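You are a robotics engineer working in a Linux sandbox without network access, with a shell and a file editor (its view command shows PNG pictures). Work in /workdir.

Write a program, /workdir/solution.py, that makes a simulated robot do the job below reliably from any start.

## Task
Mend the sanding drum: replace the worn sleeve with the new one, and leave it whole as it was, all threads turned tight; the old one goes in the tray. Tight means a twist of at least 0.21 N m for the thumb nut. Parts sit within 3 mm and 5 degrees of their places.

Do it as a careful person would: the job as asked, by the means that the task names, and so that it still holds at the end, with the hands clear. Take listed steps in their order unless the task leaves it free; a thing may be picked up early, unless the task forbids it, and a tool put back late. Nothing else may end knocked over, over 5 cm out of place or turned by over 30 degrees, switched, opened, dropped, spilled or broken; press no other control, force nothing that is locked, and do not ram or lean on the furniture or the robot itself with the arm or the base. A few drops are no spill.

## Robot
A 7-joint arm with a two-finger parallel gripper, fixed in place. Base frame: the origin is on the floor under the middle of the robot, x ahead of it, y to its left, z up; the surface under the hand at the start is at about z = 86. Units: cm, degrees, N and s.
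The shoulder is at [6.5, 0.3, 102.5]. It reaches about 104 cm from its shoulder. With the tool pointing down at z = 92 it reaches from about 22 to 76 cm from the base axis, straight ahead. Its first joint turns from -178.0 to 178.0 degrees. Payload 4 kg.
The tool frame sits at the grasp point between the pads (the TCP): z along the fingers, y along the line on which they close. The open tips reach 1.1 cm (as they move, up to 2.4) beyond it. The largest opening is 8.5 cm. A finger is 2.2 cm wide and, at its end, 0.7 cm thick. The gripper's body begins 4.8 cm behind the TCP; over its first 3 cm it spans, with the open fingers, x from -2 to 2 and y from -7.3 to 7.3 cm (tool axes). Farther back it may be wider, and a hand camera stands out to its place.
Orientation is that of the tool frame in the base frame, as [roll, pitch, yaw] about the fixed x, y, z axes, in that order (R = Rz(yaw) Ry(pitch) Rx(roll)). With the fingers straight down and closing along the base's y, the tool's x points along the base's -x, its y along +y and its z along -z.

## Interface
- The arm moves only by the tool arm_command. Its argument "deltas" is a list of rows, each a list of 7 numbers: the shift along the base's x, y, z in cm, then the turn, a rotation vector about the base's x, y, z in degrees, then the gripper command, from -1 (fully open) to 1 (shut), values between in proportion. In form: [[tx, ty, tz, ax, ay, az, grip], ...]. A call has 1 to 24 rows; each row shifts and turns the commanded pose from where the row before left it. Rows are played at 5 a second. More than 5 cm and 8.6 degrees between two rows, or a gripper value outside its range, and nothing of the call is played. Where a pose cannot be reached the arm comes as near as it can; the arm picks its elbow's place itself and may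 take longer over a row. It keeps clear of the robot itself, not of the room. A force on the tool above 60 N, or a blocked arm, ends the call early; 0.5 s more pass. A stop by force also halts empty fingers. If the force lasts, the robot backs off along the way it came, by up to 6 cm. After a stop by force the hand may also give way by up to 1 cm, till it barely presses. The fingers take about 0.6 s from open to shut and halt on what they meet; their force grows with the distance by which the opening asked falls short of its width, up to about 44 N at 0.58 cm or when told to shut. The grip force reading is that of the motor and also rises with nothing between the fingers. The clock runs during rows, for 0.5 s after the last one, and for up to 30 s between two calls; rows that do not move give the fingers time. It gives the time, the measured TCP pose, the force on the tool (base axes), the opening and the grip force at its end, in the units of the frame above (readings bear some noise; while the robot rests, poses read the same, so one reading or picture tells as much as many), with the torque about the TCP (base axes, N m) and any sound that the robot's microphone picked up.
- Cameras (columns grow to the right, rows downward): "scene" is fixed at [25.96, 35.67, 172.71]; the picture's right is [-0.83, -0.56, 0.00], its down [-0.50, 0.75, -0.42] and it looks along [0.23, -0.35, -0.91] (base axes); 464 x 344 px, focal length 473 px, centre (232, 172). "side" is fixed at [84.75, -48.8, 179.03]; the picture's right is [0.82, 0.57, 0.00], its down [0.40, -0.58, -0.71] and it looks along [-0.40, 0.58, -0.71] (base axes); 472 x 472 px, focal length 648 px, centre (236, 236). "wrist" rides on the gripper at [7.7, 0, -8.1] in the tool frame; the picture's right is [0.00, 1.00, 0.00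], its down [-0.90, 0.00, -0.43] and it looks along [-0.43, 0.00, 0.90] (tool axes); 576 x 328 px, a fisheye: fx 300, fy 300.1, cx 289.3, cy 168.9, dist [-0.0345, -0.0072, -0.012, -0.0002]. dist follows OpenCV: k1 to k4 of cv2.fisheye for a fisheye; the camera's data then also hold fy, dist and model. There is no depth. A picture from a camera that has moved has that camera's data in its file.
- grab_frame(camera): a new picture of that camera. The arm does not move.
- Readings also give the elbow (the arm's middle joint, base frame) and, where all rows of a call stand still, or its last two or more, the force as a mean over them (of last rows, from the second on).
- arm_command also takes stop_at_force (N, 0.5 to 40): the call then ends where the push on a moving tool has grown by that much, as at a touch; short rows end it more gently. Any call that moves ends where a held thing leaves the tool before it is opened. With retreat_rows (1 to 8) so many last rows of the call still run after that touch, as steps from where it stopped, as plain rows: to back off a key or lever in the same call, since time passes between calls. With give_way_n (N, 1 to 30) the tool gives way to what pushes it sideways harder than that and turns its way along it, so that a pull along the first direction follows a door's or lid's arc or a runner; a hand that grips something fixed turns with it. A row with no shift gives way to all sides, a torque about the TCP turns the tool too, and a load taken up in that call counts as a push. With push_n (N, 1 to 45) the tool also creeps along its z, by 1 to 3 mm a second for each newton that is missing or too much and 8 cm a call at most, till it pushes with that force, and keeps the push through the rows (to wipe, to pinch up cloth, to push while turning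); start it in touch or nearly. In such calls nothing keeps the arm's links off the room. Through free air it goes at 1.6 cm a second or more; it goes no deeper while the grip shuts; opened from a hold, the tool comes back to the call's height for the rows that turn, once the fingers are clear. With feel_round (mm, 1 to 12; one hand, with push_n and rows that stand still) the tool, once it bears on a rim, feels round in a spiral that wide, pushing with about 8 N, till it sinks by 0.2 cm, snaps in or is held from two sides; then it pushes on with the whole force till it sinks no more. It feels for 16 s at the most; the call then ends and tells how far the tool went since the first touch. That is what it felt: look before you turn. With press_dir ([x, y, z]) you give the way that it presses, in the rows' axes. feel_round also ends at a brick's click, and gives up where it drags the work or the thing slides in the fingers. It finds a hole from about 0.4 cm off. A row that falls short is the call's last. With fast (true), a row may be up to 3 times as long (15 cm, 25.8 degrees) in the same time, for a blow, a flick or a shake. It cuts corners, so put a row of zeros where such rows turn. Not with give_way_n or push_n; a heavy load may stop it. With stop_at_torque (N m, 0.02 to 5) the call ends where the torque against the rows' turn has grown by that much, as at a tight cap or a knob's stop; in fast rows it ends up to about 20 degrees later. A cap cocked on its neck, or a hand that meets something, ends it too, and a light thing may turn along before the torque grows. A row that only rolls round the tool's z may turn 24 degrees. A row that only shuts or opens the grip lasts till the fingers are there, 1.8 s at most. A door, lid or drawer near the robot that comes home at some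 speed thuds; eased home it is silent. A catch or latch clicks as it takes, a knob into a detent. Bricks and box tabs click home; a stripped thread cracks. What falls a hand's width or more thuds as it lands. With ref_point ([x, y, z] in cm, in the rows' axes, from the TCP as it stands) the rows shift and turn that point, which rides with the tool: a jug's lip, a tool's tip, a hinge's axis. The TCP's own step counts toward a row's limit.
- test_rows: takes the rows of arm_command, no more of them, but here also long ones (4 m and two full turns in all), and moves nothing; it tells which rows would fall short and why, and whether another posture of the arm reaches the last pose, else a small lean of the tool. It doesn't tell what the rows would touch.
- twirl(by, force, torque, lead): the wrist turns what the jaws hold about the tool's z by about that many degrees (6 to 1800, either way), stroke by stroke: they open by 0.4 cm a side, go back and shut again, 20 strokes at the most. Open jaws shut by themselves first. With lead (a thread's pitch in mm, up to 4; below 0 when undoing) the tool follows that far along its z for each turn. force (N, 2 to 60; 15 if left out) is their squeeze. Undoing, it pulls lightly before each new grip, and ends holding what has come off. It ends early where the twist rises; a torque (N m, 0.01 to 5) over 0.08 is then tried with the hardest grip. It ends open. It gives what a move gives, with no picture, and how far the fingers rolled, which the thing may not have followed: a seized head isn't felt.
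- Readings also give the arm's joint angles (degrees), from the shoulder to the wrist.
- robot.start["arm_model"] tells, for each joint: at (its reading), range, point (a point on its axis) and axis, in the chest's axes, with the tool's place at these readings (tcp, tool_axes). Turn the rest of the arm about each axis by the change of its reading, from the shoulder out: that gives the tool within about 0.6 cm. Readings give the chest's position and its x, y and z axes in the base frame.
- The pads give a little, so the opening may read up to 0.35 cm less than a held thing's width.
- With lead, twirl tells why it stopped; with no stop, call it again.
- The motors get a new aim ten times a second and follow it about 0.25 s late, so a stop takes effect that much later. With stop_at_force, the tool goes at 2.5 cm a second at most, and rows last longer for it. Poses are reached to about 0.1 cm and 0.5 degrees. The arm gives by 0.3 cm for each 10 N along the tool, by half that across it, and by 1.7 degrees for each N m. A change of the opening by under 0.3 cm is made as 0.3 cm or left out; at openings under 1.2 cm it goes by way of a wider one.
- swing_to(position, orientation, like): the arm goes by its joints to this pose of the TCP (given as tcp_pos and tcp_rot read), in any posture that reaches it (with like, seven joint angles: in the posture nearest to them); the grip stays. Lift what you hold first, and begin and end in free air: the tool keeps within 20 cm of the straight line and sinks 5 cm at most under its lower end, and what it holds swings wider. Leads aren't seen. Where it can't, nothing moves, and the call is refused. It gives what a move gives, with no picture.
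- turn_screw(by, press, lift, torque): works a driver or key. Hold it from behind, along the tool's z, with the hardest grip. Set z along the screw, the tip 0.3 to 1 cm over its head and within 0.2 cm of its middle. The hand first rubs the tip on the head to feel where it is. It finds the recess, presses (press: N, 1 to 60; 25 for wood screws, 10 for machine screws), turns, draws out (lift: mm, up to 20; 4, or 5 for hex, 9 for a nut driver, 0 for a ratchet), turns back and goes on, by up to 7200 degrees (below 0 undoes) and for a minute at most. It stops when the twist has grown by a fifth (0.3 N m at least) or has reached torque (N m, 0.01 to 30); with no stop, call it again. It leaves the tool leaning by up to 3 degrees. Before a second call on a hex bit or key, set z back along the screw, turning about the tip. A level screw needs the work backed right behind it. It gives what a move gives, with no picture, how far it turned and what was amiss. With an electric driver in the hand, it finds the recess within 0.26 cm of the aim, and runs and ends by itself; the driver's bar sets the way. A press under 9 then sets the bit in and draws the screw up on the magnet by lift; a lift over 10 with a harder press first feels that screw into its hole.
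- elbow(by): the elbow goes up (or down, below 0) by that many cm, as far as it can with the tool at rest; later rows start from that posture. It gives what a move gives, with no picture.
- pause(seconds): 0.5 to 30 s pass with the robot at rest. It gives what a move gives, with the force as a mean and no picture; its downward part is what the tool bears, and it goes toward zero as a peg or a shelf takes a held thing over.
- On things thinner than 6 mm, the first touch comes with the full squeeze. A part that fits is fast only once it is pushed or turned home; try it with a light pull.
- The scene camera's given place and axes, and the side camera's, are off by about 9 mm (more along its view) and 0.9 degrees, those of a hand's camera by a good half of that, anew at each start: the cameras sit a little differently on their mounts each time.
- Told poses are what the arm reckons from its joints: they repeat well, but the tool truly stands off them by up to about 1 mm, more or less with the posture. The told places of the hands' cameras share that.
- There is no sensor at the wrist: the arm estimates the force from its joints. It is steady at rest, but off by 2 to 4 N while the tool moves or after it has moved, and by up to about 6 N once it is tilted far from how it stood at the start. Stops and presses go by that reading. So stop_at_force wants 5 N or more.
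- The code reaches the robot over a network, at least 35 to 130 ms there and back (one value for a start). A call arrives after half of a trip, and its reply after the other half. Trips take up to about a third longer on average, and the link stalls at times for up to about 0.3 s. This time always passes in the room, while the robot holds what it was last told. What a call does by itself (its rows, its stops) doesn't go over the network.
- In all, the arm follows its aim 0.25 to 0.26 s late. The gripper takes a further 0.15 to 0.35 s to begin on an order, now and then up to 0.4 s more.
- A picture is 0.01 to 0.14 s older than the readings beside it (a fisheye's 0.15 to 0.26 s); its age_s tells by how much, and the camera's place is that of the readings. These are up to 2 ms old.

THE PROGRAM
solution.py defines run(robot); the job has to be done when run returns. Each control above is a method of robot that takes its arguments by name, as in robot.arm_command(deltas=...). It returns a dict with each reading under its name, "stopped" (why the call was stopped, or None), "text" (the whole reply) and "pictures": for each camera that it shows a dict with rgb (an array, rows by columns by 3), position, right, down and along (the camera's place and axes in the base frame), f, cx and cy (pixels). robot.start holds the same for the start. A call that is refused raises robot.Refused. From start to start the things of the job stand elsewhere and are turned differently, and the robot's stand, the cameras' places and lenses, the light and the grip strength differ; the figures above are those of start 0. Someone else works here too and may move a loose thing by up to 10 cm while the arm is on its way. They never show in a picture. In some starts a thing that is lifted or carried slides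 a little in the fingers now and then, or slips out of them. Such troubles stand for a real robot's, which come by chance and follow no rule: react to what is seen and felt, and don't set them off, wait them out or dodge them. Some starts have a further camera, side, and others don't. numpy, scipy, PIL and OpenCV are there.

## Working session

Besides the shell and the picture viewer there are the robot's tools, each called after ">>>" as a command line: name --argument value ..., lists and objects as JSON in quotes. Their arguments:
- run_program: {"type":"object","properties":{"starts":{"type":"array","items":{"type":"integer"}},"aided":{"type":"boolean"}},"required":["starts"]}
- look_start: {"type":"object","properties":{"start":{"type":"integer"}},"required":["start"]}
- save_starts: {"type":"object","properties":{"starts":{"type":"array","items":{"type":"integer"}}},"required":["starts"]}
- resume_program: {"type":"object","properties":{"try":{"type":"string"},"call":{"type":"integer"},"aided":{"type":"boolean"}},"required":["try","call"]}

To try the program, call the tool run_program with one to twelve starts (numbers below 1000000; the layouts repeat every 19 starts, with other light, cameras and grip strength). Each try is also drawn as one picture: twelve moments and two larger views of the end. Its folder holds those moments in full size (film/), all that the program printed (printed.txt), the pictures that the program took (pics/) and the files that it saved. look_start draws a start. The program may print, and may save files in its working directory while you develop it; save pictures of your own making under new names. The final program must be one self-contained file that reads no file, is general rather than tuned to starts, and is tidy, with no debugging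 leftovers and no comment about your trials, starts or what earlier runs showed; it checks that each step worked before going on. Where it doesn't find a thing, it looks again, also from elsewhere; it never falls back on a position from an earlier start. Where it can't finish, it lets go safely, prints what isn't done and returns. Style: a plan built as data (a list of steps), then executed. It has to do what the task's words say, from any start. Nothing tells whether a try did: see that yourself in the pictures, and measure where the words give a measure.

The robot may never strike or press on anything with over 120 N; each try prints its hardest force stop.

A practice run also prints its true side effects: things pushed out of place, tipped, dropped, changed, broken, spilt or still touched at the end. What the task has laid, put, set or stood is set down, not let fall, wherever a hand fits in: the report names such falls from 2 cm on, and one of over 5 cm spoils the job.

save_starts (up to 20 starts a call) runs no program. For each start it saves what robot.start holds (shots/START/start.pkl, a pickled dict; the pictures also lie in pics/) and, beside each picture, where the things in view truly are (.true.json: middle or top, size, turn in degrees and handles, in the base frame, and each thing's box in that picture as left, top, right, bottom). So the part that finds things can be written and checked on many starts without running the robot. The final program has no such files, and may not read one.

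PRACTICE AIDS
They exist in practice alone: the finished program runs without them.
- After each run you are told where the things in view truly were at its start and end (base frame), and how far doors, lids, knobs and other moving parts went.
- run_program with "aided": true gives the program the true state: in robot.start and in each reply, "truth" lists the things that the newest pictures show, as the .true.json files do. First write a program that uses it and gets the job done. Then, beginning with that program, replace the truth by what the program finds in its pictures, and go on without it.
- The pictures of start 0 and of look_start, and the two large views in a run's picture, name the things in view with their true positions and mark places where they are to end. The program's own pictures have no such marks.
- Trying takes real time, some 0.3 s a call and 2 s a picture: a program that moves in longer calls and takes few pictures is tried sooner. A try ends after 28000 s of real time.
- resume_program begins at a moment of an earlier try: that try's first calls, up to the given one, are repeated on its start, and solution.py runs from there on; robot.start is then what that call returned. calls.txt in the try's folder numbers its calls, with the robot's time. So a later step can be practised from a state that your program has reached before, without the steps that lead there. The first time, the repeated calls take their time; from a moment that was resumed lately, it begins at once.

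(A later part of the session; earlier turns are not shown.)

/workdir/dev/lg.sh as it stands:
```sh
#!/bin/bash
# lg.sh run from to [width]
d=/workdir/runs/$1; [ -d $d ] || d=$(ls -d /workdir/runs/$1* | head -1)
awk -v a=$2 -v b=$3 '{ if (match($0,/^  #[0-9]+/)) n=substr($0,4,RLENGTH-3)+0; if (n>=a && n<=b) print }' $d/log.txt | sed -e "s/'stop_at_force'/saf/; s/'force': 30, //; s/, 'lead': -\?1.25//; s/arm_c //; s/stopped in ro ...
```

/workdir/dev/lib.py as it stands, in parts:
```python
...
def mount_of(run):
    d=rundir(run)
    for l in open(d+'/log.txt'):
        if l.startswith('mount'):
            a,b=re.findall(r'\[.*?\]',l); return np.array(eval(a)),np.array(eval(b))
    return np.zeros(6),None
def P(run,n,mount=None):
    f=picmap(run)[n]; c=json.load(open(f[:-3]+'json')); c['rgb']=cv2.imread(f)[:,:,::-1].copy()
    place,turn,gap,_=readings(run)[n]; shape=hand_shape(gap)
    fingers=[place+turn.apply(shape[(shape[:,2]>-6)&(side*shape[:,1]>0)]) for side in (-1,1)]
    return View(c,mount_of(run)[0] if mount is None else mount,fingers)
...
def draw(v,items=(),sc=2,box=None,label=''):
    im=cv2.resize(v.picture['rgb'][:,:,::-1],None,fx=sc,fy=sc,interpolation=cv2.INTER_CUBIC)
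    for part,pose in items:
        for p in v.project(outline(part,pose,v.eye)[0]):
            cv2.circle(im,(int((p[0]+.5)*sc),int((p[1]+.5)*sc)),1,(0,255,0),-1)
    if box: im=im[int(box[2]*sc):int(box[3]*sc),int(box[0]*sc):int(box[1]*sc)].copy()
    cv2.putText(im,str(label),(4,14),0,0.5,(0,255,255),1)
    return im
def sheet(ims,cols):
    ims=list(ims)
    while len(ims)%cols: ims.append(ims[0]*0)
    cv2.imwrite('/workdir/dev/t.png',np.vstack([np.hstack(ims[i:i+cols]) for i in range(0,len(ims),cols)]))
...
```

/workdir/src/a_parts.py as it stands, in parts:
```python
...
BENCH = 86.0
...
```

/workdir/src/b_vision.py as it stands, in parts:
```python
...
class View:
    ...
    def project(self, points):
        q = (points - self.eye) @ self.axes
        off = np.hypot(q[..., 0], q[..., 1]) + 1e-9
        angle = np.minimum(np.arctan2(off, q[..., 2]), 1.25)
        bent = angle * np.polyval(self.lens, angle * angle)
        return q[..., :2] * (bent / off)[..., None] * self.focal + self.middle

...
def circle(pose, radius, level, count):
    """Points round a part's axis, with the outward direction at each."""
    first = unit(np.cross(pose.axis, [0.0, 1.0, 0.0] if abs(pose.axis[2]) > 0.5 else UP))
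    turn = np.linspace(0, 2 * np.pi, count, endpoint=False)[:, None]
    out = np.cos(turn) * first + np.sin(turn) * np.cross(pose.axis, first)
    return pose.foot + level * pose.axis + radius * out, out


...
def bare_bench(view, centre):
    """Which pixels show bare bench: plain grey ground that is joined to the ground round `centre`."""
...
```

>>> run_program --starts '[35,1033,1071,1040,1051,1027,1011,1026,1048,1029,1067,1053]' --aided true

```text
start 35: the program ran to its end; ended at 886 s after 351 calls; force stops 0; side effects: drum collar on the floor; drum nut on the floor; picture: runs/024_start35/film.png
truly, at the start (base frame, cm): new sleeve middle [54.1, 23.0, 88.5], turned -104.0 degrees; pressure plate middle [47.4, 13.0, 95.6], turned -90.0 degrees; blue collar middle [47.4, 13.0, 96.8], turned -90.0 degrees; thumb nut middle [47.4, 13.0, 98.3], turned -90.0 degrees; worn sleeve middle [47.4, 13.0, 92.5], turned -90.0 degrees; drum scrap top [42.5, 25.6, 86.4], turned -75.0 degrees; tray middle [42.5, 25.6, 87.2], turned -75.0 degrees; vice jaw middle [33.4, -10.0, 93.0], slid to 0.0 (shut 0.0, open 8.0); vice screw bar middle [25.9, -10.0, 90.6], turned to 0.0 degrees (shut 0.0, open 200.0); pencil middle [60.5, 28.0, 86.4], turned -85.0 degrees; open wax tin middle [65.0, 5.0, 87.1], turned -90.0 degrees
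truly, at the end (base frame, cm): new sleeve middle [54.1, 23.0, 88.5], turned -104.0 degrees; pressure plate middle [47.4, 13.1, 95.6], turned -92.0 degrees; blue collar middle [49.7, 15.3, 1.0], turned 116.0 degrees; thumb nut middle [90.7, 49.4, 0.9], turned -2.0 degrees; worn sleeve middle [47.4, 13.0, 92.5], turned -90.0 degrees; drum scrap top [42.5, 25.6, 86.4], turned -75.0 degrees; tray middle [42.5, 25.6, 87.2], turned -75.0 degrees; open wax tin middle [65.0, 5.0, 87.1], turned -90.0 degrees; pencil middle [60.5, 28.0, 86.4], turned -85.0 degrees; vice jaw middle [33.4, -10.0, 93.0], slid to 0.0 (shut 0.0, open 8.0); vice screw bar middle [25.9, -10.0, 90.6], turned to 0.0 degrees (shut 0.0, open 200.0); sander switch middle [79.5, 10.0, 91.5], turned to -10.0 degrees (shut -10.0, open 10.0); sanding disc middle [82.5, 24.0, 99.0], turned to 0.0 degrees (shut 0.0, open 360.0); pine offcut middle [62.0, 45.0, 87.0], turned -80.0 degrees; finishing sponge middle [68.0, -18.0, 87.6]; wooden mallet middle [76.0, -3.0, 89.0], turned 2.0 degrees
truly, parts that move: vice jaw slides from 0 (shut) to 80 (open) mm: 0 at the start, 0 to 0 on the way, 0 at the end; vice screw bar turns from 0 (shut) to 200 (open) degrees: 0 at the start, 0 to 0 on the way, 0 at the end; sander switch turns from -10 (shut) to 10 (open) degrees: -10 at the start, -10 to -10 on the way, -10 at the end; sanding disc turns from 0 (shut) to 360 (open) degrees: 0 at the start, 0 to 0 on the way, 0 at the end
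take off the blue collar: the blue collar did not come to rest
take off the blue collar: the blue collar did not come to rest
take off the blue collar: the blue collar is not to be seen within reach
take off the blue collar: the blue collar is not to be seen within reach
take off the blue collar: the blue collar is not to be seen within reach
take off the blue collar: the blue collar is not to be seen within reach
Not done: take off the blue collar; take off the pressure plate; put the worn sleeve in the tray; put on the new sleeve; put back the pressure plate;

start 1033: the program ran to its end; ended at 743 s after 352 calls; force stops 0; side effects: none; picture: runs/024_start1033/film.png
truly, at the start (base frame, cm): new sleeve middle [62.7, 20.8, 88.5], turned 180.0 degrees; pressure plate middle [57.4, 8.0, 95.6], turned -90.0 degrees; blue collar middle [57.4, 8.0, 96.8], turned -90.0 degrees; thumb nut middle [57.4, 8.0, 98.3], turned -90.0 degrees; worn sleeve middle [57.4, 8.0, 92.5], turned -90.0 degrees; drum scrap top [50.9, 22.8, 86.4], turned -75.0 degrees; vice jaw middle [43.4, -15.0, 93.0], slid to 0.0 (shut 0.0, open 8.0); vice screw bar middle [35.9, -15.0, 90.6], turned to 0.0 degrees (shut 0.0, open 200.0); tray middle [50.9, 22.8, 87.2], turned -75.0 degrees
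truly, at the end (base frame, cm): new sleeve middle [57.4, 8.0, 92.5], turned -146.0 degrees; pressure plate middle [57.4, 8.0, 95.6], turned -91.0 degrees; blue collar middle [57.4, 8.0, 96.8], turned -149.0 degrees; thumb nut middle [57.4, 8.0, 98.3], turned 122.0 degrees; worn sleeve middle [51.1, 22.6, 88.9], turned -88.0 degrees; drum scrap top [50.9, 22.8, 86.4], turned -75.0 degrees; tray middle [50.9, 22.8, 87.2], turned -75.0 degrees; vice jaw middle [43.4, -15.0, 93.0], slid to 0.0 (shut 0.0, open 8.0); open wax tin middle [75.0, 0.0, 87.1], turned -90.0 degrees; pencil middle [70.5, 23.0, 86.4], turned -85.0 degrees; vice screw bar middle [35.9, -15.0, 90.6], turned to 0.0 degrees (shut 0.0, open 200.0); sander switch middle [89.5, 5.0, 91.5], turned to -10.0 degrees (shut -10.0, open 10.0); sanding disc middle [92.6, 19.0, 99.0], turned to 0.0 degrees (shut 0.0, open 360.0)
truly, parts that move: vice jaw slides from 0 (shut) to 80 (open) mm: 0 at the start, 0 to 0 on the way, 0 at the end; vice screw bar turns from 0 (shut) to 200 (open) degrees: 0 at the start, 0 to 0 on the way, 0 at the end; sanding disc turns from 0 (shut) to 360 (open) degrees: 0 at the start, 0 to 0 on the way, 0 at the end; sander switch turns from -10 (shut) to 10 (open) degrees: -10 at the start, -10 to -10 on the way, -10 at the end
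put back the blue collar: the blue collar is no longer where it was
The drum is mended.

start 1071: the program ran to its end; ended at 719 s after 349 calls; force stops 0; side effects: none; picture: runs/024_start1071/film.png
truly, at the start (base frame, cm): new sleeve middle [62.7, 20.8, 88.5], turned 180.0 degrees; pressure plate middle [57.4, 8.0, 95.6], turned -90.0 degrees; blue collar middle [57.4, 8.0, 96.8], turned -90.0 degrees; thumb nut middle [57.4, 8.0, 98.3], turned -90.0 degrees; worn sleeve middle [57.4, 8.0, 92.5], turned -90.0 degrees; drum scrap top [50.9, 22.8, 86.4], turned -75.0 degrees; vice jaw middle [43.4, -15.0, 93.0], slid to 0.0 (shut 0.0, open 8.0); vice screw bar middle [35.9, -15.0, 90.6], turned to 0.0 degrees (shut 0.0, open 200.0); tray middle [50.9, 22.8, 87.2], turned -75.0 degrees
truly, at the end (base frame, cm): new sleeve middle [57.3, 8.0, 92.5], turned -145.0 degrees; pressure plate middle [57.4, 8.0, 95.6], turned -95.0 degrees; blue collar middle [57.5, 8.0, 96.8], turned -91.0 degrees; thumb nut middle [57.4, 8.0, 98.3], turned -172.0 degrees; worn sleeve middle [50.9, 22.5, 88.9], turned -73.0 degrees; drum scrap top [50.9, 22.8, 86.4], turned -75.0 degrees; tray middle [50.9, 22.8, 87.2], turned -75.0 degrees; vice jaw middle [43.4, -15.0, 93.0], slid to 0.0 (shut 0.0, open 8.0); open wax tin middle [75.0, 0.0, 87.1], turned -90.0 degrees; pencil middle [70.5, 23.0, 86.4], turned -85.0 degrees; vice screw bar middle [35.9, -15.0, 90.6], turned to 0.0 degrees (shut 0.0, open 200.0); sander switch middle [89.5, 5.0, 91.5], turned to -10.0 degrees (shut -10.0, open 10.0); sanding disc middle [92.6, 19.0, 99.0], turned to 0.0 degrees (shut 0.0, open 360.0)
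truly, parts that move: vice jaw slides from 0 (shut) to 80 (open) mm: 0 at the start, 0 to 0 on the way, 0 at the end; vice screw bar turns from 0 (shut) to 200 (open) degrees: 0 at the start, 0 to 0 on the way, 0 at the end; sanding disc turns from 0 (shut) to 360 (open) degrees: 0 at the start, 0 to 0 on the way, 0 at the end; sander switch turns from -10 (shut) to 10 (open) degrees: -10 at the start, -10 to -10 on the way, -10 at the end
The drum is mended.

start 1040: the program ran to its end; ended at 746 s after 338 calls; force stops 0; side effects: none; picture: runs/024_start1040/film.png
truly, at the start (base frame, cm): new sleeve middle [68.9, 8.5, 88.5], turned -140.0 degrees; pressure plate middle [62.4, -2.0, 95.6], turned -90.0 degrees; blue collar middle [62.4, -2.0, 96.8], turned -90.0 degrees; thumb nut middle [62.4, -2.0, 98.3], turned -90.0 degrees; worn sleeve middle [62.4, -2.0, 92.5], turned -90.0 degrees; drum scrap top [56.5, 10.0, 86.4], turned -75.0 degrees
truly, at the end (base frame, cm): new sleeve middle [62.4, -2.0, 92.5], turned 179.0 degrees; pressure plate middle [62.4, -2.1, 95.6], turned -115.0 degrees; blue collar middle [62.4, -2.1, 96.8], turned -90.0 degrees; thumb nut middle [62.4, -2.0, 98.3], turned 5.0 degrees; worn sleeve middle [56.5, 9.7, 88.9], turned -77.0 degrees; drum scrap top [56.5, 10.0, 86.4], turned -75.0 degrees; tray middle [56.5, 10.0, 87.2], turned -75.0 degrees; vice jaw middle [48.4, -25.0, 93.0], slid to 0.0 (shut 0.0, open 8.0); open wax tin middle [80.0, -10.0, 87.1], turned -90.0 degrees; pencil middle [75.5, 13.0, 86.4], turned -85.0 degrees; vice screw bar middle [40.9, -25.0, 90.6], turned to 0.0 degrees (shut 0.0, open 200.0); sander switch middle [94.5, -5.0, 91.5], turned to -10.0 degrees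 (shut -10.0, open 10.0); sanding disc middle [97.6, 9.0, 99.0], turned to 0.0 degrees (shut 0.0, open 360.0)
truly, parts that move: vice jaw slides from 0 (shut) to 80 (open) mm: 0 at the start, 0 to 0 on the way, 0 at the end; vice screw bar turns from 0 (shut) to 200 (open) degrees: 0 at the start, 0 to 0 on the way, 0 at the end; sanding disc turns from 0 (shut) to 360 (open) degrees: 0 at the start, 0 to 0 on the way, 0 at the end; sander switch turns from -10 (shut) to 10 (open) degrees: -10 at the start, -10 to -10 on the way, -10 at the end
The drum is mended.

start 1051: the program ran to its end; ended at 747 s after 336 calls; force stops 0; side effects: none; picture: runs/024_start1051/film.png
truly, at the start (base frame, cm): new sleeve middle [71.8, 17.2, 88.5], turned 67.0 degrees; pressure plate middle [67.4, -2.0, 95.6], turned -90.0 degrees; blue collar middle [67.4, -2.0, 96.8], turned -90.0 degrees; thumb nut middle [67.4, -2.0, 98.3], turned -90.0 degrees; worn sleeve middle [67.4, -2.0, 92.5], turned -90.0 degrees; drum scrap top [59.2, 12.5, 86.4], turned -90.0 degrees; vice screw bar middle [45.9, -25.0, 90.6], turned to 0.0 degrees (shut 0.0, open 200.0); vice jaw middle [53.4, -25.0, 93.0], slid to 0.0 (shut 0.0, open 8.0); tray middle [59.2, 12.5, 87.2], turned -90.0 degrees
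truly, at the end (base frame, cm): new sleeve middle [67.4, -2.0, 92.5], turned 50.0 degrees; pressure plate middle [67.4, -2.0, 95.6], turned -105.0 degrees; blue collar middle [67.4, -2.0, 96.8], turned -90.0 degrees; thumb nut middle [67.4, -2.0, 98.3], turned 136.0 degrees; worn sleeve middle [59.1, 12.4, 88.9], turned -105.0 degrees; drum scrap top [59.2, 12.5, 86.4], turned -90.0 degrees; tray middle [59.2, 12.5, 87.2], turned -90.0 degrees; vice jaw middle [53.4, -25.0, 93.0], slid to 0.0 (shut 0.0, open 8.0); open wax tin middle [85.0, -10.0, 87.1], turned -90.0 degrees; pencil middle [80.5, 13.0, 86.4], turned -85.0 degrees; vice screw bar middle [45.9, -25.0, 90.6], turned to 0.0 degrees (shut 0.0, open 200.0); sander switch middle [99.5, -5.0, 91.5], turned to -10.0 degrees (shut -10.0, open 10.0); sanding disc middle [102.6, 9.0, 99.0], turned to 0.0 degrees (shut 0.0, open 360.0)
truly, parts that move: vice screw bar turns from 0 (shut) to 200 (open) degrees: 0 at the start, 0 to 0 on the way, 0 at the end; vice jaw slides from 0 (shut) to 80 (open) mm: 0 at the start, 0 to 0 on the way, 0 at the end; sanding disc turns from 0 (shut) to 360 (open) degrees: 0 at the start, 0 to 0 on the way, 0 at the end; sander switch turns from -10 (shut) to 10 (open) degrees: -10 at the start, -10 to -10 on the way, -10 at the end
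The drum is mended.

start 1027: the program ran to its end; ended at 725 s after 348 calls; force stops 0; side effects: none; picture: runs/024_start1027/film.png
truly, at the start (base frame, cm): new sleeve middle [57.6, 21.3, 88.5], turned -60.0 degrees; pressure plate middle [52.4, 13.0, 95.6], turned -90.0 degrees; blue collar middle [52.4, 13.0, 96.8], turned -90.0 degrees; thumb nut middle [52.4, 13.0, 98.3], turned -90.0 degrees; worn sleeve middle [52.4, 13.0, 92.5], turned -90.0 degrees; drum scrap top [44.8, 22.4, 86.4], turned -89.0 degrees; tray middle [44.8, 22.4, 87.2], turned -89.0 degrees; vice jaw middle [38.4, -10.0, 93.0], slid to 0.0 (shut 0.0, open 8.0); vice screw bar middle [30.9, -10.0, 90.6], turned to 0.0 degrees (shut 0.0, open 200.0); pencil middle [65.5, 28.0, 86.4], turned -85.0 degrees
truly, at the end (base frame, cm): new sleeve middle [52.3, 13.0, 92.5], turned -66.0 degrees; pressure plate middle [52.4, 13.0, 95.6], turned -96.0 degrees; blue collar middle [52.5, 13.0, 96.8], turned 76.0 degrees; thumb nut middle [52.4, 13.0, 98.3], turned -19.0 degrees; worn sleeve middle [44.7, 22.5, 88.9], turned -76.0 degrees; drum scrap top [44.8, 22.4, 86.4], turned -89.0 degrees; tray middle [44.8, 22.4, 87.2], turned -89.0 degrees; vice jaw middle [38.4, -10.0, 93.0], slid to 0.0 (shut 0.0, open 8.0); open wax tin middle [70.0, 5.0, 87.1], turned -90.0 degrees; pencil middle [65.5, 28.0, 86.4], turned -85.0 degrees; vice screw bar middle [30.9, -10.0, 90.6], turned to 0.0 degrees (shut 0.0, open 200.0); sander switch middle [84.5, 10.0, 91.5], turned to -10.0 degrees (shut -10.0, open 10.0); sanding disc middle [87.6, 24.0, 99.0], turned to 0.0 degrees (shut 0.0, open 360.0)
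truly, parts that move: vice jaw slides from 0 (shut) to 80 (open) mm: 0 at the start, 0 to 0 on the way, 0 at the end; vice screw bar turns from 0 (shut) to 200 (open) degrees: 0 at the start, 0 to 0 on the way, 0 at the end; sander switch turns from -10 (shut) to 10 (open) degrees: -10 at the start, -10 to -10 on the way, -10 at the end; sanding disc turns from 0 (shut) to 360 (open) degrees: 0 at the start, 0 to 0 on the way, 0 at the end
put back the blue collar: the blue collar is no longer where it was
The drum is mended.

start 1011: the program ran to its end; ended at 723 s after 339 calls; force stops 0; side effects: none; picture: runs/024_start1011/film.png
truly, at the start (base frame, cm): new sleeve middle [43.5, -3.3, 88.5], turned 16.0 degrees; pressure plate middle [52.4, -2.0, 95.6], turned -90.0 degrees; blue collar middle [52.4, -2.0, 96.8], turned -90.0 degrees; thumb nut middle [52.4, -2.0, 98.3], turned -90.0 degrees; worn sleeve middle [52.4, -2.0, 92.5], turned -90.0 degrees; drum scrap top [54.8, 11.5, 86.4], turned -116.0 degrees; tray middle [54.8, 11.5, 87.2], turned -116.0 degrees; vice jaw middle [38.4, -25.0, 93.0], slid to 0.0 (shut 0.0, open 8.0); vice screw bar middle [30.9, -25.0, 90.6], turned to 0.0 degrees (shut 0.0, open 200.0); pencil middle [65.5, 13.0, 86.4], turned -85.0 degrees
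truly, at the end (base frame, cm): new sleeve middle [52.3, -2.0, 92.5], turned 48.0 degrees; pressure plate middle [52.4, -2.0, 95.6], turned -90.0 degrees; blue collar middle [52.5, -2.0, 96.8], turned -89.0 degrees; thumb nut middle [52.4, -2.0, 98.3], turned -71.0 degrees; worn sleeve middle [54.7, 11.3, 88.9], turned -90.0 degrees; drum scrap top [54.8, 11.5, 86.4], turned -116.0 degrees; tray middle [54.8, 11.5, 87.2], turned -116.0 degrees; vice jaw middle [38.4, -25.0, 93.0], slid to 0.0 (shut 0.0, open 8.0); open wax tin middle [70.0, -10.0, 87.1], turned -90.0 degrees; pencil middle [65.5, 13.0, 86.4], turned -85.0 degrees; vice screw bar middle [30.9, -25.0, 90.6], turned to 0.0 degrees (shut 0.0, open 200.0); sander switch middle [84.5, -5.0, 91.5], turned to -10.0 degrees (shut -10.0, open 10.0); sanding disc middle [87.6, 9.0, 99.0], turned to 0.0 degrees (shut 0.0, open 360.0)
truly, parts that move: vice jaw slides from 0 (shut) to 80 (open) mm: 0 at the start, 0 to 0 on the way, 0 at the end; vice screw bar turns from 0 (shut) to 200 (open) degrees: 0 at the start, 0 to 0 on the way, 0 at the end; sanding disc turns from 0 (shut) to 360 (open) degrees: 0 at the start, 0 to 0 on the way, 0 at the end; sander switch turns from -10 (shut) to 10 (open) degrees: -10 at the start, -10 to -10 on the way, -10 at the end
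The drum is mended.

start 1026: the program ran to its end; ended at 799 s after 395 calls; force stops 0; side effects: none; picture: runs/024_start1026/film.png
truly, at the start (base frame, cm): new sleeve middle [58.3, 21.6, 88.5], turned -117.0 degrees; pressure plate middle [52.4, 8.0, 95.6], turned -90.0 degrees; blue collar middle [52.4, 8.0, 96.8], turned -90.0 degrees; thumb nut middle [52.4, 8.0, 98.3], turned -90.0 degrees; worn sleeve middle [52.4, 8.0, 92.5], turned -90.0 degrees; drum scrap top [45.7, 23.3, 86.4], turned -92.0 degrees; vice jaw middle [38.4, -15.0, 93.0], slid to 0.0 (shut 0.0, open 8.0); vice screw bar middle [30.9, -15.0, 90.6], turned to 0.0 degrees (shut 0.0, open 200.0); finishing sponge middle [73.0, -23.0, 87.6]; open wax tin middle [70.0, 0.0, 87.1], turned -90.0 degrees
truly, at the end (base frame, cm): new sleeve middle [52.4, 7.9, 92.5], turned 113.0 degrees; pressure plate middle [52.4, 8.0, 95.6], turned 18.0 degrees; blue collar middle [52.4, 8.0, 96.8], turned -94.0 degrees; thumb nut middle [52.4, 8.0, 98.3], turned 143.0 degrees; worn sleeve middle [45.7, 23.3, 88.9], turned -85.0 degrees; drum scrap top [45.7, 23.3, 86.4], turned -92.0 degrees; tray middle [45.7, 23.3, 87.2], turned -92.0 degrees; vice jaw middle [38.4, -15.0, 93.0], slid to 0.0 (shut 0.0, open 8.0); open wax tin middle [70.0, 0.0, 87.1], turned -90.0 degrees; pencil middle [65.5, 23.0, 86.4], turned -85.0 degrees; vice screw bar middle [30.9, -15.0, 90.6], turned to 0.0 degrees (shut 0.0, open 200.0); sander switch middle [84.5, 5.0, 91.5], turned to -10.0 degrees (shut -10.0, open 10.0); sanding disc middle [87.5, 19.0, 99.0], turned to 0.0 degrees (shut 0.0, open 360.0)
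truly, parts that move: vice jaw slides from 0 (shut) to 80 (open) mm: 0 at the start, 0 to 0 on the way, 0 at the end; vice screw bar turns from 0 (shut) to 200 (open) degrees: 0 at the start, 0 to 0 on the way, 0 at the end; sanding disc turns from 0 (shut) to 360 (open) degrees: 0 at the start, 0 to 0 on the way, 0 at the end; sander switch turns from -10 (shut) to 10 (open) degrees: -10 at the start, -10 to -10 on the way, -10 at the end
put back the pressure plate: the arm did not arrive (stopped in row 4: the held thing left the tool; the commanded pose is now the measured one)
put back the blue collar: the arm did not arrive (stopped in row 5: the held thing left the tool; the commanded pose is now the measured one)
The drum is mended.

start 1048: the program ran to its end; ended at 735 s after 349 calls; force stops 0; side effects: none; picture: runs/024_start1048/film.png
truly, at the start (base frame, cm): new sleeve middle [38.6, 9.2, 88.5], turned -175.0 degrees; pressure plate middle [47.4, 13.0, 95.6], turned -90.0 degrees; blue collar middle [47.4, 13.0, 96.8], turned -90.0 degrees; thumb nut middle [47.4, 13.0, 98.3], turned -90.0 degrees; worn sleeve middle [47.4, 13.0, 92.5], turned -90.0 degrees; drum scrap top [48.2, 27.9, 86.4], turned 72.0 degrees; vice jaw middle [33.4, -10.0, 93.0], slid to 0.0 (shut 0.0, open 8.0); vice screw bar middle [25.9, -10.0, 90.6], turned to 0.0 degrees (shut 0.0, open 200.0); tray middle [48.2, 27.9, 87.2], turned 72.0 degrees; open wax tin middle [65.0, 5.0, 87.1], turned -90.0 degrees
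truly, at the end (base frame, cm): new sleeve middle [47.4, 13.0, 92.5], turned -141.0 degrees; pressure plate middle [47.4, 13.1, 95.6], turned -95.0 degrees; blue collar middle [47.4, 13.1, 96.8], turned -94.0 degrees; thumb nut middle [47.4, 13.0, 98.3], turned -171.0 degrees; worn sleeve middle [48.5, 27.6, 88.9], turned -89.0 degrees; drum scrap top [48.2, 27.9, 86.4], turned 72.0 degrees; tray middle [48.2, 27.9, 87.2], turned 72.0 degrees; vice jaw middle [33.4, -10.0, 93.0], slid to 0.0 (shut 0.0, open 8.0); open wax tin middle [65.0, 5.0, 87.1], turned -90.0 degrees; pencil middle [60.5, 28.0, 86.4], turned -85.0 degrees; vice screw bar middle [25.9, -10.0, 90.6], turned to 0.0 degrees (shut 0.0, open 200.0); sander switch middle [79.5, 10.0, 91.5], turned to -10.0 degrees (shut -10.0, open 10.0); sanding disc middle [82.6, 24.0, 99.0], turned to 0.0 degrees (shut 0.0, open 360.0)
truly, parts that move: vice jaw slides from 0 (shut) to 80 (open) mm: 0 at the start, 0 to 0 on the way, 0 at the end; vice screw bar turns from 0 (shut) to 200 (open) degrees: 0 at the start, 0 to 0 on the way, 0 at the end; sander switch turns from -10 (shut) to 10 (open) degrees: -10 at the start, -10 to -10 on the way, -10 at the end; sanding disc turns from 0 (shut) to 360 (open) degrees: 0 at the start, 0 to 0 on the way, 0 at the end
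The drum is mended.

start 1029: the program ran to its end; ended at 687 s after 341 calls; force stops 0; side effects: none; picture: runs/024_start1029/film.png
truly, at the start (base frame, cm): new sleeve middle [38.6, 9.2, 88.5], turned -175.0 degrees; pressure plate middle [47.4, 13.0, 95.6], turned -90.0 degrees; blue collar middle [47.4, 13.0, 96.8], turned -90.0 degrees; thumb nut middle [47.4, 13.0, 98.3], turned -90.0 degrees; worn sleeve middle [47.4, 13.0, 92.5], turned -90.0 degrees; drum scrap top [48.2, 27.9, 86.4], turned 72.0 degrees; vice jaw middle [33.4, -10.0, 93.0], slid to 0.0 (shut 0.0, open 8.0); vice screw bar middle [25.9, -10.0, 90.6], turned to 0.0 degrees (shut 0.0, open 200.0); open wax tin middle [65.0, 5.0, 87.1], turned -90.0 degrees; tray middle [48.2, 27.9, 87.2], turned 72.0 degrees; pencil middle [60.5, 28.0, 86.4], turned -85.0 degrees
truly, at the end (base frame, cm): new sleeve middle [47.4, 13.0, 92.5], turned -142.0 degrees; pressure plate middle [47.4, 13.0, 95.6], turned 144.0 degrees; blue collar middle [47.4, 13.0, 96.8], turned -94.0 degrees; thumb nut middle [47.4, 13.0, 98.3], turned -77.0 degrees; worn sleeve middle [48.3, 28.1, 88.9], turned -73.0 degrees; drum scrap top [48.2, 27.9, 86.4], turned 72.0 degrees; tray middle [48.2, 27.9, 87.2], turned 72.0 degrees; vice jaw middle [33.4, -10.0, 93.0], slid to 0.0 (shut 0.0, open 8.0); open wax tin middle [65.0, 5.0, 87.1], turned -90.0 degrees; pencil middle [60.5, 28.0, 86.4], turned -85.0 degrees; vice screw bar middle [25.9, -10.0, 90.6], turned to 0.0 degrees (shut 0.0, open 200.0); sander switch middle [79.5, 10.0, 91.5], turned to -10.0 degrees (shut -10.0, open 10.0); sanding disc middle [82.6, 24.0, 99.0], turned to 0.0 degrees (shut 0.0, open 360.0)
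truly, parts that move: vice jaw slides from 0 (shut) to 80 (open) mm: 0 at the start, 0 to 0 on the way, 0 at the end; vice screw bar turns from 0 (shut) to 200 (open) degrees: 0 at the start, 0 to 0 on the way, 0 at the end; sander switch turns from -10 (shut) to 10 (open) degrees: -10 at the start, -10 to -10 on the way, -10 at the end; sanding disc turns from 0 (shut) to 360 (open) degrees: 0 at the start, 0 to 0 on the way, 0 at the end
The drum is mended.

start 1067: the program ran to its end; ended at 714 s after 344 calls; force stops 0; side effects: none; picture: runs/024_start1067/film.png
truly, at the start (base frame, cm): new sleeve middle [38.6, 9.2, 88.5], turned -175.0 degrees; pressure plate middle [47.4, 13.0, 95.6], turned -90.0 degrees; blue collar middle [47.4, 13.0, 96.8], turned -90.0 degrees; thumb nut middle [47.4, 13.0, 98.3], turned -90.0 degrees; worn sleeve middle [47.4, 13.0, 92.5], turned -90.0 degrees; drum scrap top [48.2, 27.9, 86.4], turned 72.0 degrees; vice jaw middle [33.4, -10.0, 93.0], slid to 0.0 (shut 0.0, open 8.0); vice screw bar middle [25.9, -10.0, 90.6], turned to 0.0 degrees (shut 0.0, open 200.0); tray middle [48.2, 27.9, 87.2], turned 72.0 degrees; open wax tin middle [65.0, 5.0, 87.1], turned -90.0 degrees
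truly, at the end (base frame, cm): new sleeve middle [47.4, 13.0, 92.5], turned -142.0 degrees; pressure plate middle [47.4, 13.0, 95.6], turned -95.0 degrees; blue collar middle [47.4, 13.0, 96.8], turned -56.0 degrees; thumb nut middle [47.4, 13.0, 98.3], turned -107.0 degrees; worn sleeve middle [48.3, 27.7, 88.9], turned -73.0 degrees; drum scrap top [48.2, 27.9, 86.4], turned 72.0 degrees; tray middle [48.2, 27.9, 87.2], turned 72.0 degrees; vice jaw middle [33.4, -10.0, 93.0], slid to 0.0 (shut 0.0, open 8.0); open wax tin middle [65.0, 5.0, 87.1], turned -90.0 degrees; pencil middle [60.5, 28.0, 86.4], turned -85.0 degrees; vice screw bar middle [25.9, -10.0, 90.6], turned to 0.0 degrees (shut 0.0, open 200.0); sander switch middle [79.5, 10.0, 91.5], turned to -10.0 degrees (shut -10.0, open 10.0); sanding disc middle [82.6, 24.0, 99.0], turned to 0.0 degrees (shut 0.0, open 360.0)
truly, parts that move: vice jaw slides from 0 (shut) to 80 (open) mm: 0 at the start, 0 to 0 on the way, 0 at the end; vice screw bar turns from 0 (shut) to 200 (open) degrees: 0 at the start, 0 to 0 on the way, 0 at the end; sander switch turns from -10 (shut) to 10 (open) degrees: -10 at the start, -10 to -10 on the way, -10 at the end; sanding disc turns from 0 (shut) to 360 (open) degrees: 0 at the start, 0 to 0 on the way, 0 at the end
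put back the blue collar: the blue collar is no longer where it was
The drum is mended.

start 1053: the program ran to its end; ended at 736 s after 343 calls; force stops 0; side effects: none; picture: runs/024_start1053/film.png
truly, at the start (base frame, cm): new sleeve middle [72.9, 23.9, 88.5], turned 24.0 degrees; pressure plate middle [67.4, 13.0, 95.6], turned -90.0 degrees; blue collar middle [67.4, 13.0, 96.8], turned -90.0 degrees; thumb nut middle [67.4, 13.0, 98.3], turned -90.0 degrees; worn sleeve middle [67.4, 13.0, 92.5], turned -90.0 degrees; drum scrap top [61.6, 28.7, 86.4], turned -79.0 degrees
truly, at the end (base frame, cm): new sleeve middle [67.4, 13.0, 92.5], turned 15.0 degrees; pressure plate middle [67.4, 13.0, 95.6], turned -101.0 degrees; blue collar middle [67.4, 13.0, 96.8], turned -94.0 degrees; thumb nut middle [67.4, 13.0, 98.3], turned -154.0 degrees; worn sleeve middle [61.6, 28.8, 88.9], turned -90.0 degrees; drum scrap top [61.6, 28.7, 86.4], turned -79.0 degrees; tray middle [61.6, 28.7, 87.2], turned -79.0 degrees; vice jaw middle [53.4, -10.0, 93.0], slid to 0.0 (shut 0.0, open 8.0); open wax tin middle [85.0, 5.0, 87.1], turned -90.0 degrees; pencil middle [80.5, 28.0, 86.4], turned -85.0 degrees; vice screw bar middle [45.9, -10.0, 90.6], turned to 0.0 degrees (shut 0.0, open 200.0); sander switch middle [99.5, 10.0, 91.5], turned to -10.0 degrees (shut -10.0, open 10.0); sanding disc middle [102.6, 24.0, 99.0], turned to 0.0 degrees (shut 0.0, open 360.0)
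truly, parts that move: vice jaw slides from 0 (shut) to 80 (open) mm: 0 at the start, 0 to 0 on the way, 0 at the end; vice screw bar turns from 0 (shut) to 200 (open) degrees: 0 at the start, 0 to 0 on the way, 0 at the end; sander switch turns from -10 (shut) to 10 (open) degrees: -10 at the start, -10 to -10 on the way, -10 at the end; sanding disc turns from 0 (shut) to 360 (open) degrees: 0 at the start, 0 to 0 on the way, 0 at the end
The drum is mended.
```

```bash
cd /workdir && grep -nE "^(>|PRINT|spot|grip|sight|hold|on drum|mount)" runs/024_start35/log.txt | cut -c1-170 | head -50; dev/lg.sh 024_start35 95 135 150 | cut -c1-150 | head -70
```

```text
1:> find_drum wall 6718
25:mount [-0.3492, -0.324, -0.884, -0.38, 0.2104, -0.2756] axis [47.339, 13.083]
26:> survey wall 6783
36:> set_aside thumb nut wall 6795
39:> locate thumb nut wall 6798
43:on drum thumb nut 0.61 -0.03
44:> unscrew  wall 6800
89:hold thumb nut steady 0.76 [0.   0.01 0.  ] free 0.74 [ 0.16 -0.   -0.12] -1.56 foot [ 47.22  13.08 100.2 ]
90:> set_down  wall 6896
91:spot [30.34 32.58 86.  ] 83.25 0.0 0.0
97:hold thumb nut steady 0.74 [-0.07 -0.08  0.  ] free 0.75 [-0.04 -0.08 -0.03] -0.37 foot [30.11 32.51 89.33]
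103:> locate thumb nut wall 6922
108:sight thumb nut 1.5 0 None
109:sight thumb nut 12 0.48 (array([20.87, 33.7 , 87.31]), 44, 44)
114:sight thumb nut 1.5 0 None
115:sight thumb nut 12 0 None
119:sight thumb nut 22 0 None
122:sight thumb nut 22 0.43 (array([33.59,  1.26, 87.31]), 44, 50)
126:sight thumb nut 1.5 0.43 (array([33.07,  1.14, 87.57]), 90, 9)
127:> set_aside blue collar wall 6970
131:> locate blue collar wall 6975
135:on drum blue collar 0.0 -0.5
138:on drum blue collar 0.65 0.04
139:> pull_off blue collar  wall 6982
150:hold blue collar steady 0.59 [-0.  -0.1 -0. ] free 0.69 [-0.32 -0.09  0.4 ] 0.99 foot [47.26 13.14 99.23]
151:> set_down  wall 6996
152:spot [30.34 31.58 86.  ] 22.39 0.1 0.1
158:hold blue collar steady 0.65 [ 0.01  0.02 -0.  ] free 0.69 [-0.11  0.03  0.17] -0.27 foot [30.24 31.67 89.39]
161:PRINT take off the blue collar: the blue collar did not come to rest
162:> set_aside blue collar wall 7016
164:hold blue collar steady 0.61 [ 0.03 -0.03 -0.  ] free 0.7 [-0.14 -0.04  0.23] 0.54 foot [30.19 31.68 84.61]
165:> set_down  wall 7017
166:spot [30.34 31.58 86.  ] 52.39 0.1 0.1
172:hold blue collar steady 0.64 [ 0.03 -0.01  0.  ] free 0.64 [ 0.01 -0.01  0.02] 0.36 foot [30.24 31.66 89.39]
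176:PRINT take off the blue collar: the blue collar did not come to rest
177:> set_aside blue collar wall 7036
179:hold blue collar steady 0.68 [ 0.  0. -0.] free 0.69 [-0.07  0.    0.07] 0.98 foot [30.08 31.71 84.88]
180:> set_down  wall 7038
181:spot [31.84 33.58 86.  ] 52.44 -0.0 -0.0
187:hold blue collar steady 0.67 [-0.02  0.   -0.  ] free 0.67 [-0.04  0.    0.02] 0.36 foot [31.59 33.72 89.56]
193:> locate blue collar wall 7062
197:sight blue collar 1.5 0 None
198:sight blue collar 12 0 None
202:sight blue collar 22 0 None
205:sight blue collar 22 0 None
208:sight blue collar 22 0 None
211:sight blue collar 22 0 None
214:sight blue collar 22 0 None
217:sight blue collar 22 0 None
220:sight blue collar 22 0 None
  #95 pic new [54.1, 23.0, 88.5] 0 pre [47.4, 13.0, 95.6] 0 blu [47.4, 13.0, 96.8] 0 thu [90.7, 49.4, 0.9] 180 y-2 wor [47.4, 13.0, 92.5] 0
sight thumb nut 1.5 0 None
sight thumb nut 12 0.48 (array([20.87, 33.7 , 87.31]), 44, 44)
  #96  t 216.8 [30.06, 32.56, 105.21] [180.0, 0.0, 83.3] F [-0.5, -1.9, -0.1] Tz -0.07 gap 4.64 0.0 j3/7 -63.3 7.8 el 140.99 
  #97  t 219.0 [20.77, 33.73, 105.2] [180.0, 0.1, 51.3] F [0.1, -2.6, 0.0] Tz -0.07 gap 4.64 0.0 j3/7 -56.7 -29.6 el 143.1 
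  #98 {saf: 12} t 224.4 [20.79, 33.72, 94.68] [-179.7, 0.0, 51.0] F [-0.3, -1.5, -0.1] Tz -0.05 gap 4.64 0.1 j3/7 -52.9 -37.1 el 141.4 
  #99 pic new [54.1, 23.0, 88.5] 0 pre [47.4, 13.0, 95.6] 0 blu [47.4, 13.0, 96.8] 0 thu [90.7, 49.4, 0.9] 180 y-2 wor [47.4, 13.0, 92.5] 0
sight thumb nut 1.5 0 None
sight thumb nut 12 0 None
  #100  t 230.1 [20.79, 33.69, 105.27] [-179.7, 0.0, 51.0] F [-1.6, -1.2, -0.4] Tz -0.09 gap 4.64 0.0 j3/7 -57.8 -29.8 el 143.1 
  #101  t 232.1 [27.98, 29.77, 107.38] [-179.5, -25.1, 53.1] F [-3.2, -1.4, -0.8] Tz -0.27 gap 4.64 0.0 j3/7 -40.7 16.4 el 143.7 
  #102 pic new [54.1, 23.0, 88.5] 0 pre [47.4, 13.0, 95.6] 0 blu [47.4, 13.0, 96.8] 0 thu [90.7, 49.4, 0.9] 180 y-2 wor [47.4, 13.0, 92.5] 0
sight thumb nut 22 0 None
  #103  t 239.1 [21.46, 20.91, 107.39] [-179.5, -25.0, 53.1] F [-1.0, 0.1, -0.7] Tz -0.16 gap 4.64 0.0 j3/7 -20.0 31.9 el 139.3 
  #104 pic new [54.1, 23.0, 88.5] 0 pre [47.4, 13.0, 95.6] 0 blu [47.4, 13.0, 96.8] 0 thu [90.7, 49.4, 0.9] 180 y-2 wor [47.4, 13.0, 92.5] 0
sight thumb nut 22 0.43 (array([33.59,  1.26, 87.31]), 44, 50)
  #105  t 246.6 [33.58, 1.06, 105.14] [-179.5, -8.3, 107.4] F [-0.2, -1.2, -1.1] Tz -0.19 gap 4.64 0.2 j3/7 20.3 114.9 el 144.5 
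  #106 {saf: 12} t 251.7 [33.55, 1.12, 94.67] [-179.9, -8.2, 107.4] F [-0.2, -2.0, -1.2] Tz -0.13 gap 4.64 0.0 j3/7 20.5 121.7 el 144.39 
  #107 pic new [54.1, 23.0, 88.5] 0 pre [47.4, 13.0, 95.6] 0 blu [47.4, 13.0, 96.8] 0 thu [90.7, 49.4, 0.9] 180 y-2 wor [47.4, 13.0, 92.5] 0
sight thumb nut 1.5 0.43 (array([33.07,  1.14, 87.57]), 90, 9)
> set_aside blue collar wall 6970
  #108  t 254.6 [33.51, 1.12, 105.15] [-179.9, -8.1, 107.4] F [-0.1, -0.7, -2.1] Tz -0.14 gap 4.64 0.1 j3/7 19.1 114.7 el 144.53 
  #109  t 258.8 [33.35, 8.74, 113.27] [-179.5, -24.9, 17.1] F [-0.6, -0.9, -0.6] Tz -0.27 gap 4.64 0.0 j3/7 -9.4 10.3 el 141.39 
  #110 pic new [54.1, 23.0, 88.5] 0 pre [47.4, 13.0, 95.6] 0 blu [47.4, 13.0, 96.8] 0 thu [90.7, 49.4, 0.9] 180 y-2 wor [47.4, 13.0, 92.5] 0
> locate blue collar wall 6975
  #111  t 260.4 [33.35, 8.74, 113.27] [-179.5, -24.9, 17.1] F [-0.6, -1.2, -0.5] Tz -0.25 gap 3.82 0.0 j3/7 -9.4 10.3 el 141.39 
  #112  t 262.5 [47.2, 13.12, 105.08] [-180.0, 0.1, 17.4] F [-1.5, -2.2, 0.0] Tz 0.03 gap 3.82 0.0 j3/7 -18.2 -5.6 el 142.41 
  #113 pic new [54.1, 23.0, 88.5] 0 pre [47.4, 13.0, 95.6] 0 blu [47.4, 13.0, 96.8] 0 thu [90.7, 49.4, 0.9] 180 y-2 wor [47.4, 13.0, 92.5] 0
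on drum blue collar 0.0 -0.5
  #114  t 266.3 [47.17, 13.13, 105.07] [-179.9, -0.2, 92.3] F [-0.1, -1.5, -0.7] Tz -0.2 gap 3.82 0.1 j3/7 -32.4 64.6 el 142.01 
  #115 pic new [54.1, 23.0, 88.5] 0 pre [47.4, 13.0, 95.6] 0 blu [47.4, 13.0, 96.8] 0 thu [90.7, 49.4, 0.9] 180 y-2 wor [47.4, 13.0, 92.5] 0
on drum blue collar 0.65 0.04
> pull_off blue collar  wall 6982
  #116  t 270.1 [47.18, 13.16, 101.05] [-179.6, 0.0, 17.3] F [-0.6, -1.8, -0.6] Tz -0.05 gap 3.82 0.1 j3/7 -16.3 -5.4 el 142.11 
  #117  t 271.7 [47.27, 13.05, 101.12] [-179.6, 0.0, 17.3] F [-0.5, -0.3, -1.4] Tz -0.03 gap 3.82 0.1 j3/7 -16.3 -5.1 el 142.11 
  #118  t 273.2 [47.39, 13.09, 101.08] [-179.6, 0.0, 17.3] F [-0.2, -0.9, -1.4] Tz -0.05 gap 3.82 0.1 j3/7 -16.2 -5.2 el 142.09 
  #119  t 274.8 [47.29, 13.09, 101.1] [-179.6, 0.0, 17.3] F [-1.0, -1.7, -0.4] Tz 0.0 gap 3.82 0.1 j3/7 -16.2 -5.2 el 142.09 
  #120  t 276.3 [47.33, 13.09, 101.07] [-179.6, 0.0, 17.3] F [-0.8, 0.1, -0.4] Tz -0.03 gap 3.82 0.0 j3/7 -16.2 -5.2 el 142.09 
  #121 {saf: 8} t 278.5 [47.34, 13.13, 98.69] [-179.6, 0.0, 17.3] F [-0.6, 0.2, 0.8] Tz 0.01 gap 3.82 0.0 j3/7 -16.0 -5.6 el 141.78 
  #122  t 280.1 [47.35, 13.1, 98.72] [-179.7, 0.0, 17.3] F [-0.1, -1.2, 1.3] Tz -0.02 gap 2.07 28.0 j3/7 -16.0 -5.6 el 141.78 
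  #123 pic new [54.1, 23.0, 88.5] 0 pre [47.4, 13.1, 95.6] 0 blu [47.4, 13.1, 96.9] 0 thu [90.7, 49.4, 0.9] 180 y-2 wor [47.4, 13.0, 92.5] 0
  #124 {saf: 20} t 282.8 [47.31, 13.12, 101.65] [-179.9, 0.1, 17.4] F [-0.1, -1.5, -0.3] Tz -0.17 gap 2.07 26.8 j3/7 -16.0 -5.4 el 142.18 
  #125 pic new [54.1, 23.0, 88.5] 0 pre [47.4, 13.1, 95.6] 0 blu [47.4, 13.1, 99.8] 0 thu [90.7, 49.4, 0.9] 180 y-2 wor [47.4, 13.0, 92.5] 0
hold blue collar steady 0.59 [-0.  -0.1 -0. ] free 0.69 [-0.32 -0.09  0.4 ] 0.99 foot [47.26 13.14 99.23]
> set_down  wall 6996
spot [30.34 31.58 86.  ] 22.39 0.1 0.1
  #126  t 284.8 [47.33, 13.12, 105.08] [-179.9, 0.1, 17.4] F [-0.1, 0.9, 0.3] Tz -0.19 gap 2.07 27.5 j3/7 -16.0 -4.9 el 142.4 
  #127  t 287.6 [30.21, 31.65, 105.05] [-180.0, -0.2, 22.3] F [-1.7, -1.3, -0.3] Tz -0.07 gap 2.07 26.9 j3/7 -26.1 -36.9 el 143.31 
  #128 {saf: 12} t 292.9 [30.27, 31.68, 93.27] [-180.0, -0.2, 22.3] F [-0.9, -0.4, -0.4] Tz -0.02 gap 2.07 27.4 j3/7 -24.3 -40.8 el 141.72 
  #129 {saf: 12} t 294.5 [30.26, 31.66, 91.81] [-180.0, -0.2, 22.3] F [-1.5, -1.0, 0.6] Tz -0.1 gap 2.07 27.3 j3/7 -23.9 -41.4 el 141.4 
  #130 pic new [54.1, 23.0, 88.5] 0 pre [47.4, 13.1, 95.6] 0 blu [30.3, 31.6, 90.0] 0 thu [90.7, 49.4, 0.9] 180 y-2 wor [47.4, 13.0, 92.5] 0
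hold blue collar steady 0.65 [ 0.01  0.02 -0.  ] free 0.69 [-0.11  0.03  0.17] -0.27 foot [30.24 31.67 89.39]
  #131  t 296.1 [30.25, 31.67, 91.81] [-179.8, 0.2, 22.3] F [-1.5, -1.0, 0.6] Tz -0.12 gap 2.07 27.0 j3/7 -24.0 -40.9 el 141.32 
  #132 {saf: 6} t 300.9 [30.21, 31.63, 87.03] [-179.8, 0.2, 22.3] F [-0.6, -1.5, 0.3] Tz -0.02 gap 2.07 26.6 j3/7 -23.4 -44.2 el 139.9 
PRINT take off the blue collar: the blue collar did not come to rest
> set_aside blue collar wall 7016
  #133 pic new [54.1, 23.0, 88.5] 0 pre [47.4, 13.1, 95.6] 0 blu [30.3, 31.6, 85.2] 0 thu [90.7, 49.4, 0.9] 180 y-2 wor [47.4, 13.0, 92.5] 0
hold blue collar steady 0.61 [ 0.03 -0.03 -0.  ] free 0.7 [-0.14 -0.04  0.23] 0.54 foot [30.19 31.68 84.61]
> set_down  wall 7017
spot [30.34 31.58 86.  ] 52.39 0.1 0.1
  #134  t 304.6 [30.22, 31.64, 105.08] [-179.8, 0.2, 22.3] F [-1.0, -0.5, 0.1] Tz -0.06 gap 2.07 26.7 j3/7 -26.6 -36.7 el 143.21 
  #135  t 306.8 [30.25, 31.61, 105.09] [-180.0, 0.0, 51.9] F [-0.2, -1.1, 0.2] Tz -0.04 gap 2.07 27.1 j3/7 -31.5 -8.8 el 143.11 
```

```bash
cd /workdir/dev && cat > t33.py <<'E'
from lib import *
run=sys.argv[1]; ims=[]; m,ax=mount_of(run)
for n in map(int,sys.argv[2:]):
    v=P(run,n); b=bare_bench(v,ax)
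    im=draw(v,sc=1,label=n); ims.append(cv2.resize(im,None,fx=.7,fy=.7)); im=im.copy(); im[b]=im[b]*[.6,1,.6]; 
    for p in v.project(np.array([[ax[0]-14.5,y,BENCH] for y in np.arange(-30,60,3)])): cv2.circle(im,(int(p[0]),int(p[1])),2,(0,0,255),-1)
    ims.append(cv2.resize(im,None,fx=.7,fy=.7))
sheet(ims,4)
E
grep " pic" ../runs/024_start35/log.txt | cut -c1-10 | head -18 | tr '\n' ' '; python3 t33.py 024_start35 3 5 25 27 29 31 33
```

```text
  #3 pic n   #5 pic n   #7 pic n   #9 pic n   #11 pic    #13 pic    #15 pic    #17 pic    #19 pic    #21 pic    #23 pic    #26 pic    #28 pic    #30 pic    #32 pic    #34 pic    #37 pic    #80 pic  Traceback (most recent call last):
  File "/workdir/dev/t33.py", line 4, in <module>
    v=P(run,n); b=bare_bench(v,ax)
  File "/workdir/dev/lib.py", line 30, in P
    f=picmap(run)[n]; c=json.load(open(f[:-3]+'json')); c['rgb']=cv2.imread(f)[:,:,::-1].copy()
      ~~~~~~~~~~~^^^
KeyError: 25
```

```bash
cd /workdir/dev && python3 t33.py 024_start35 3 7 26 28 30 32 34 37
```

```text
(no output)
```

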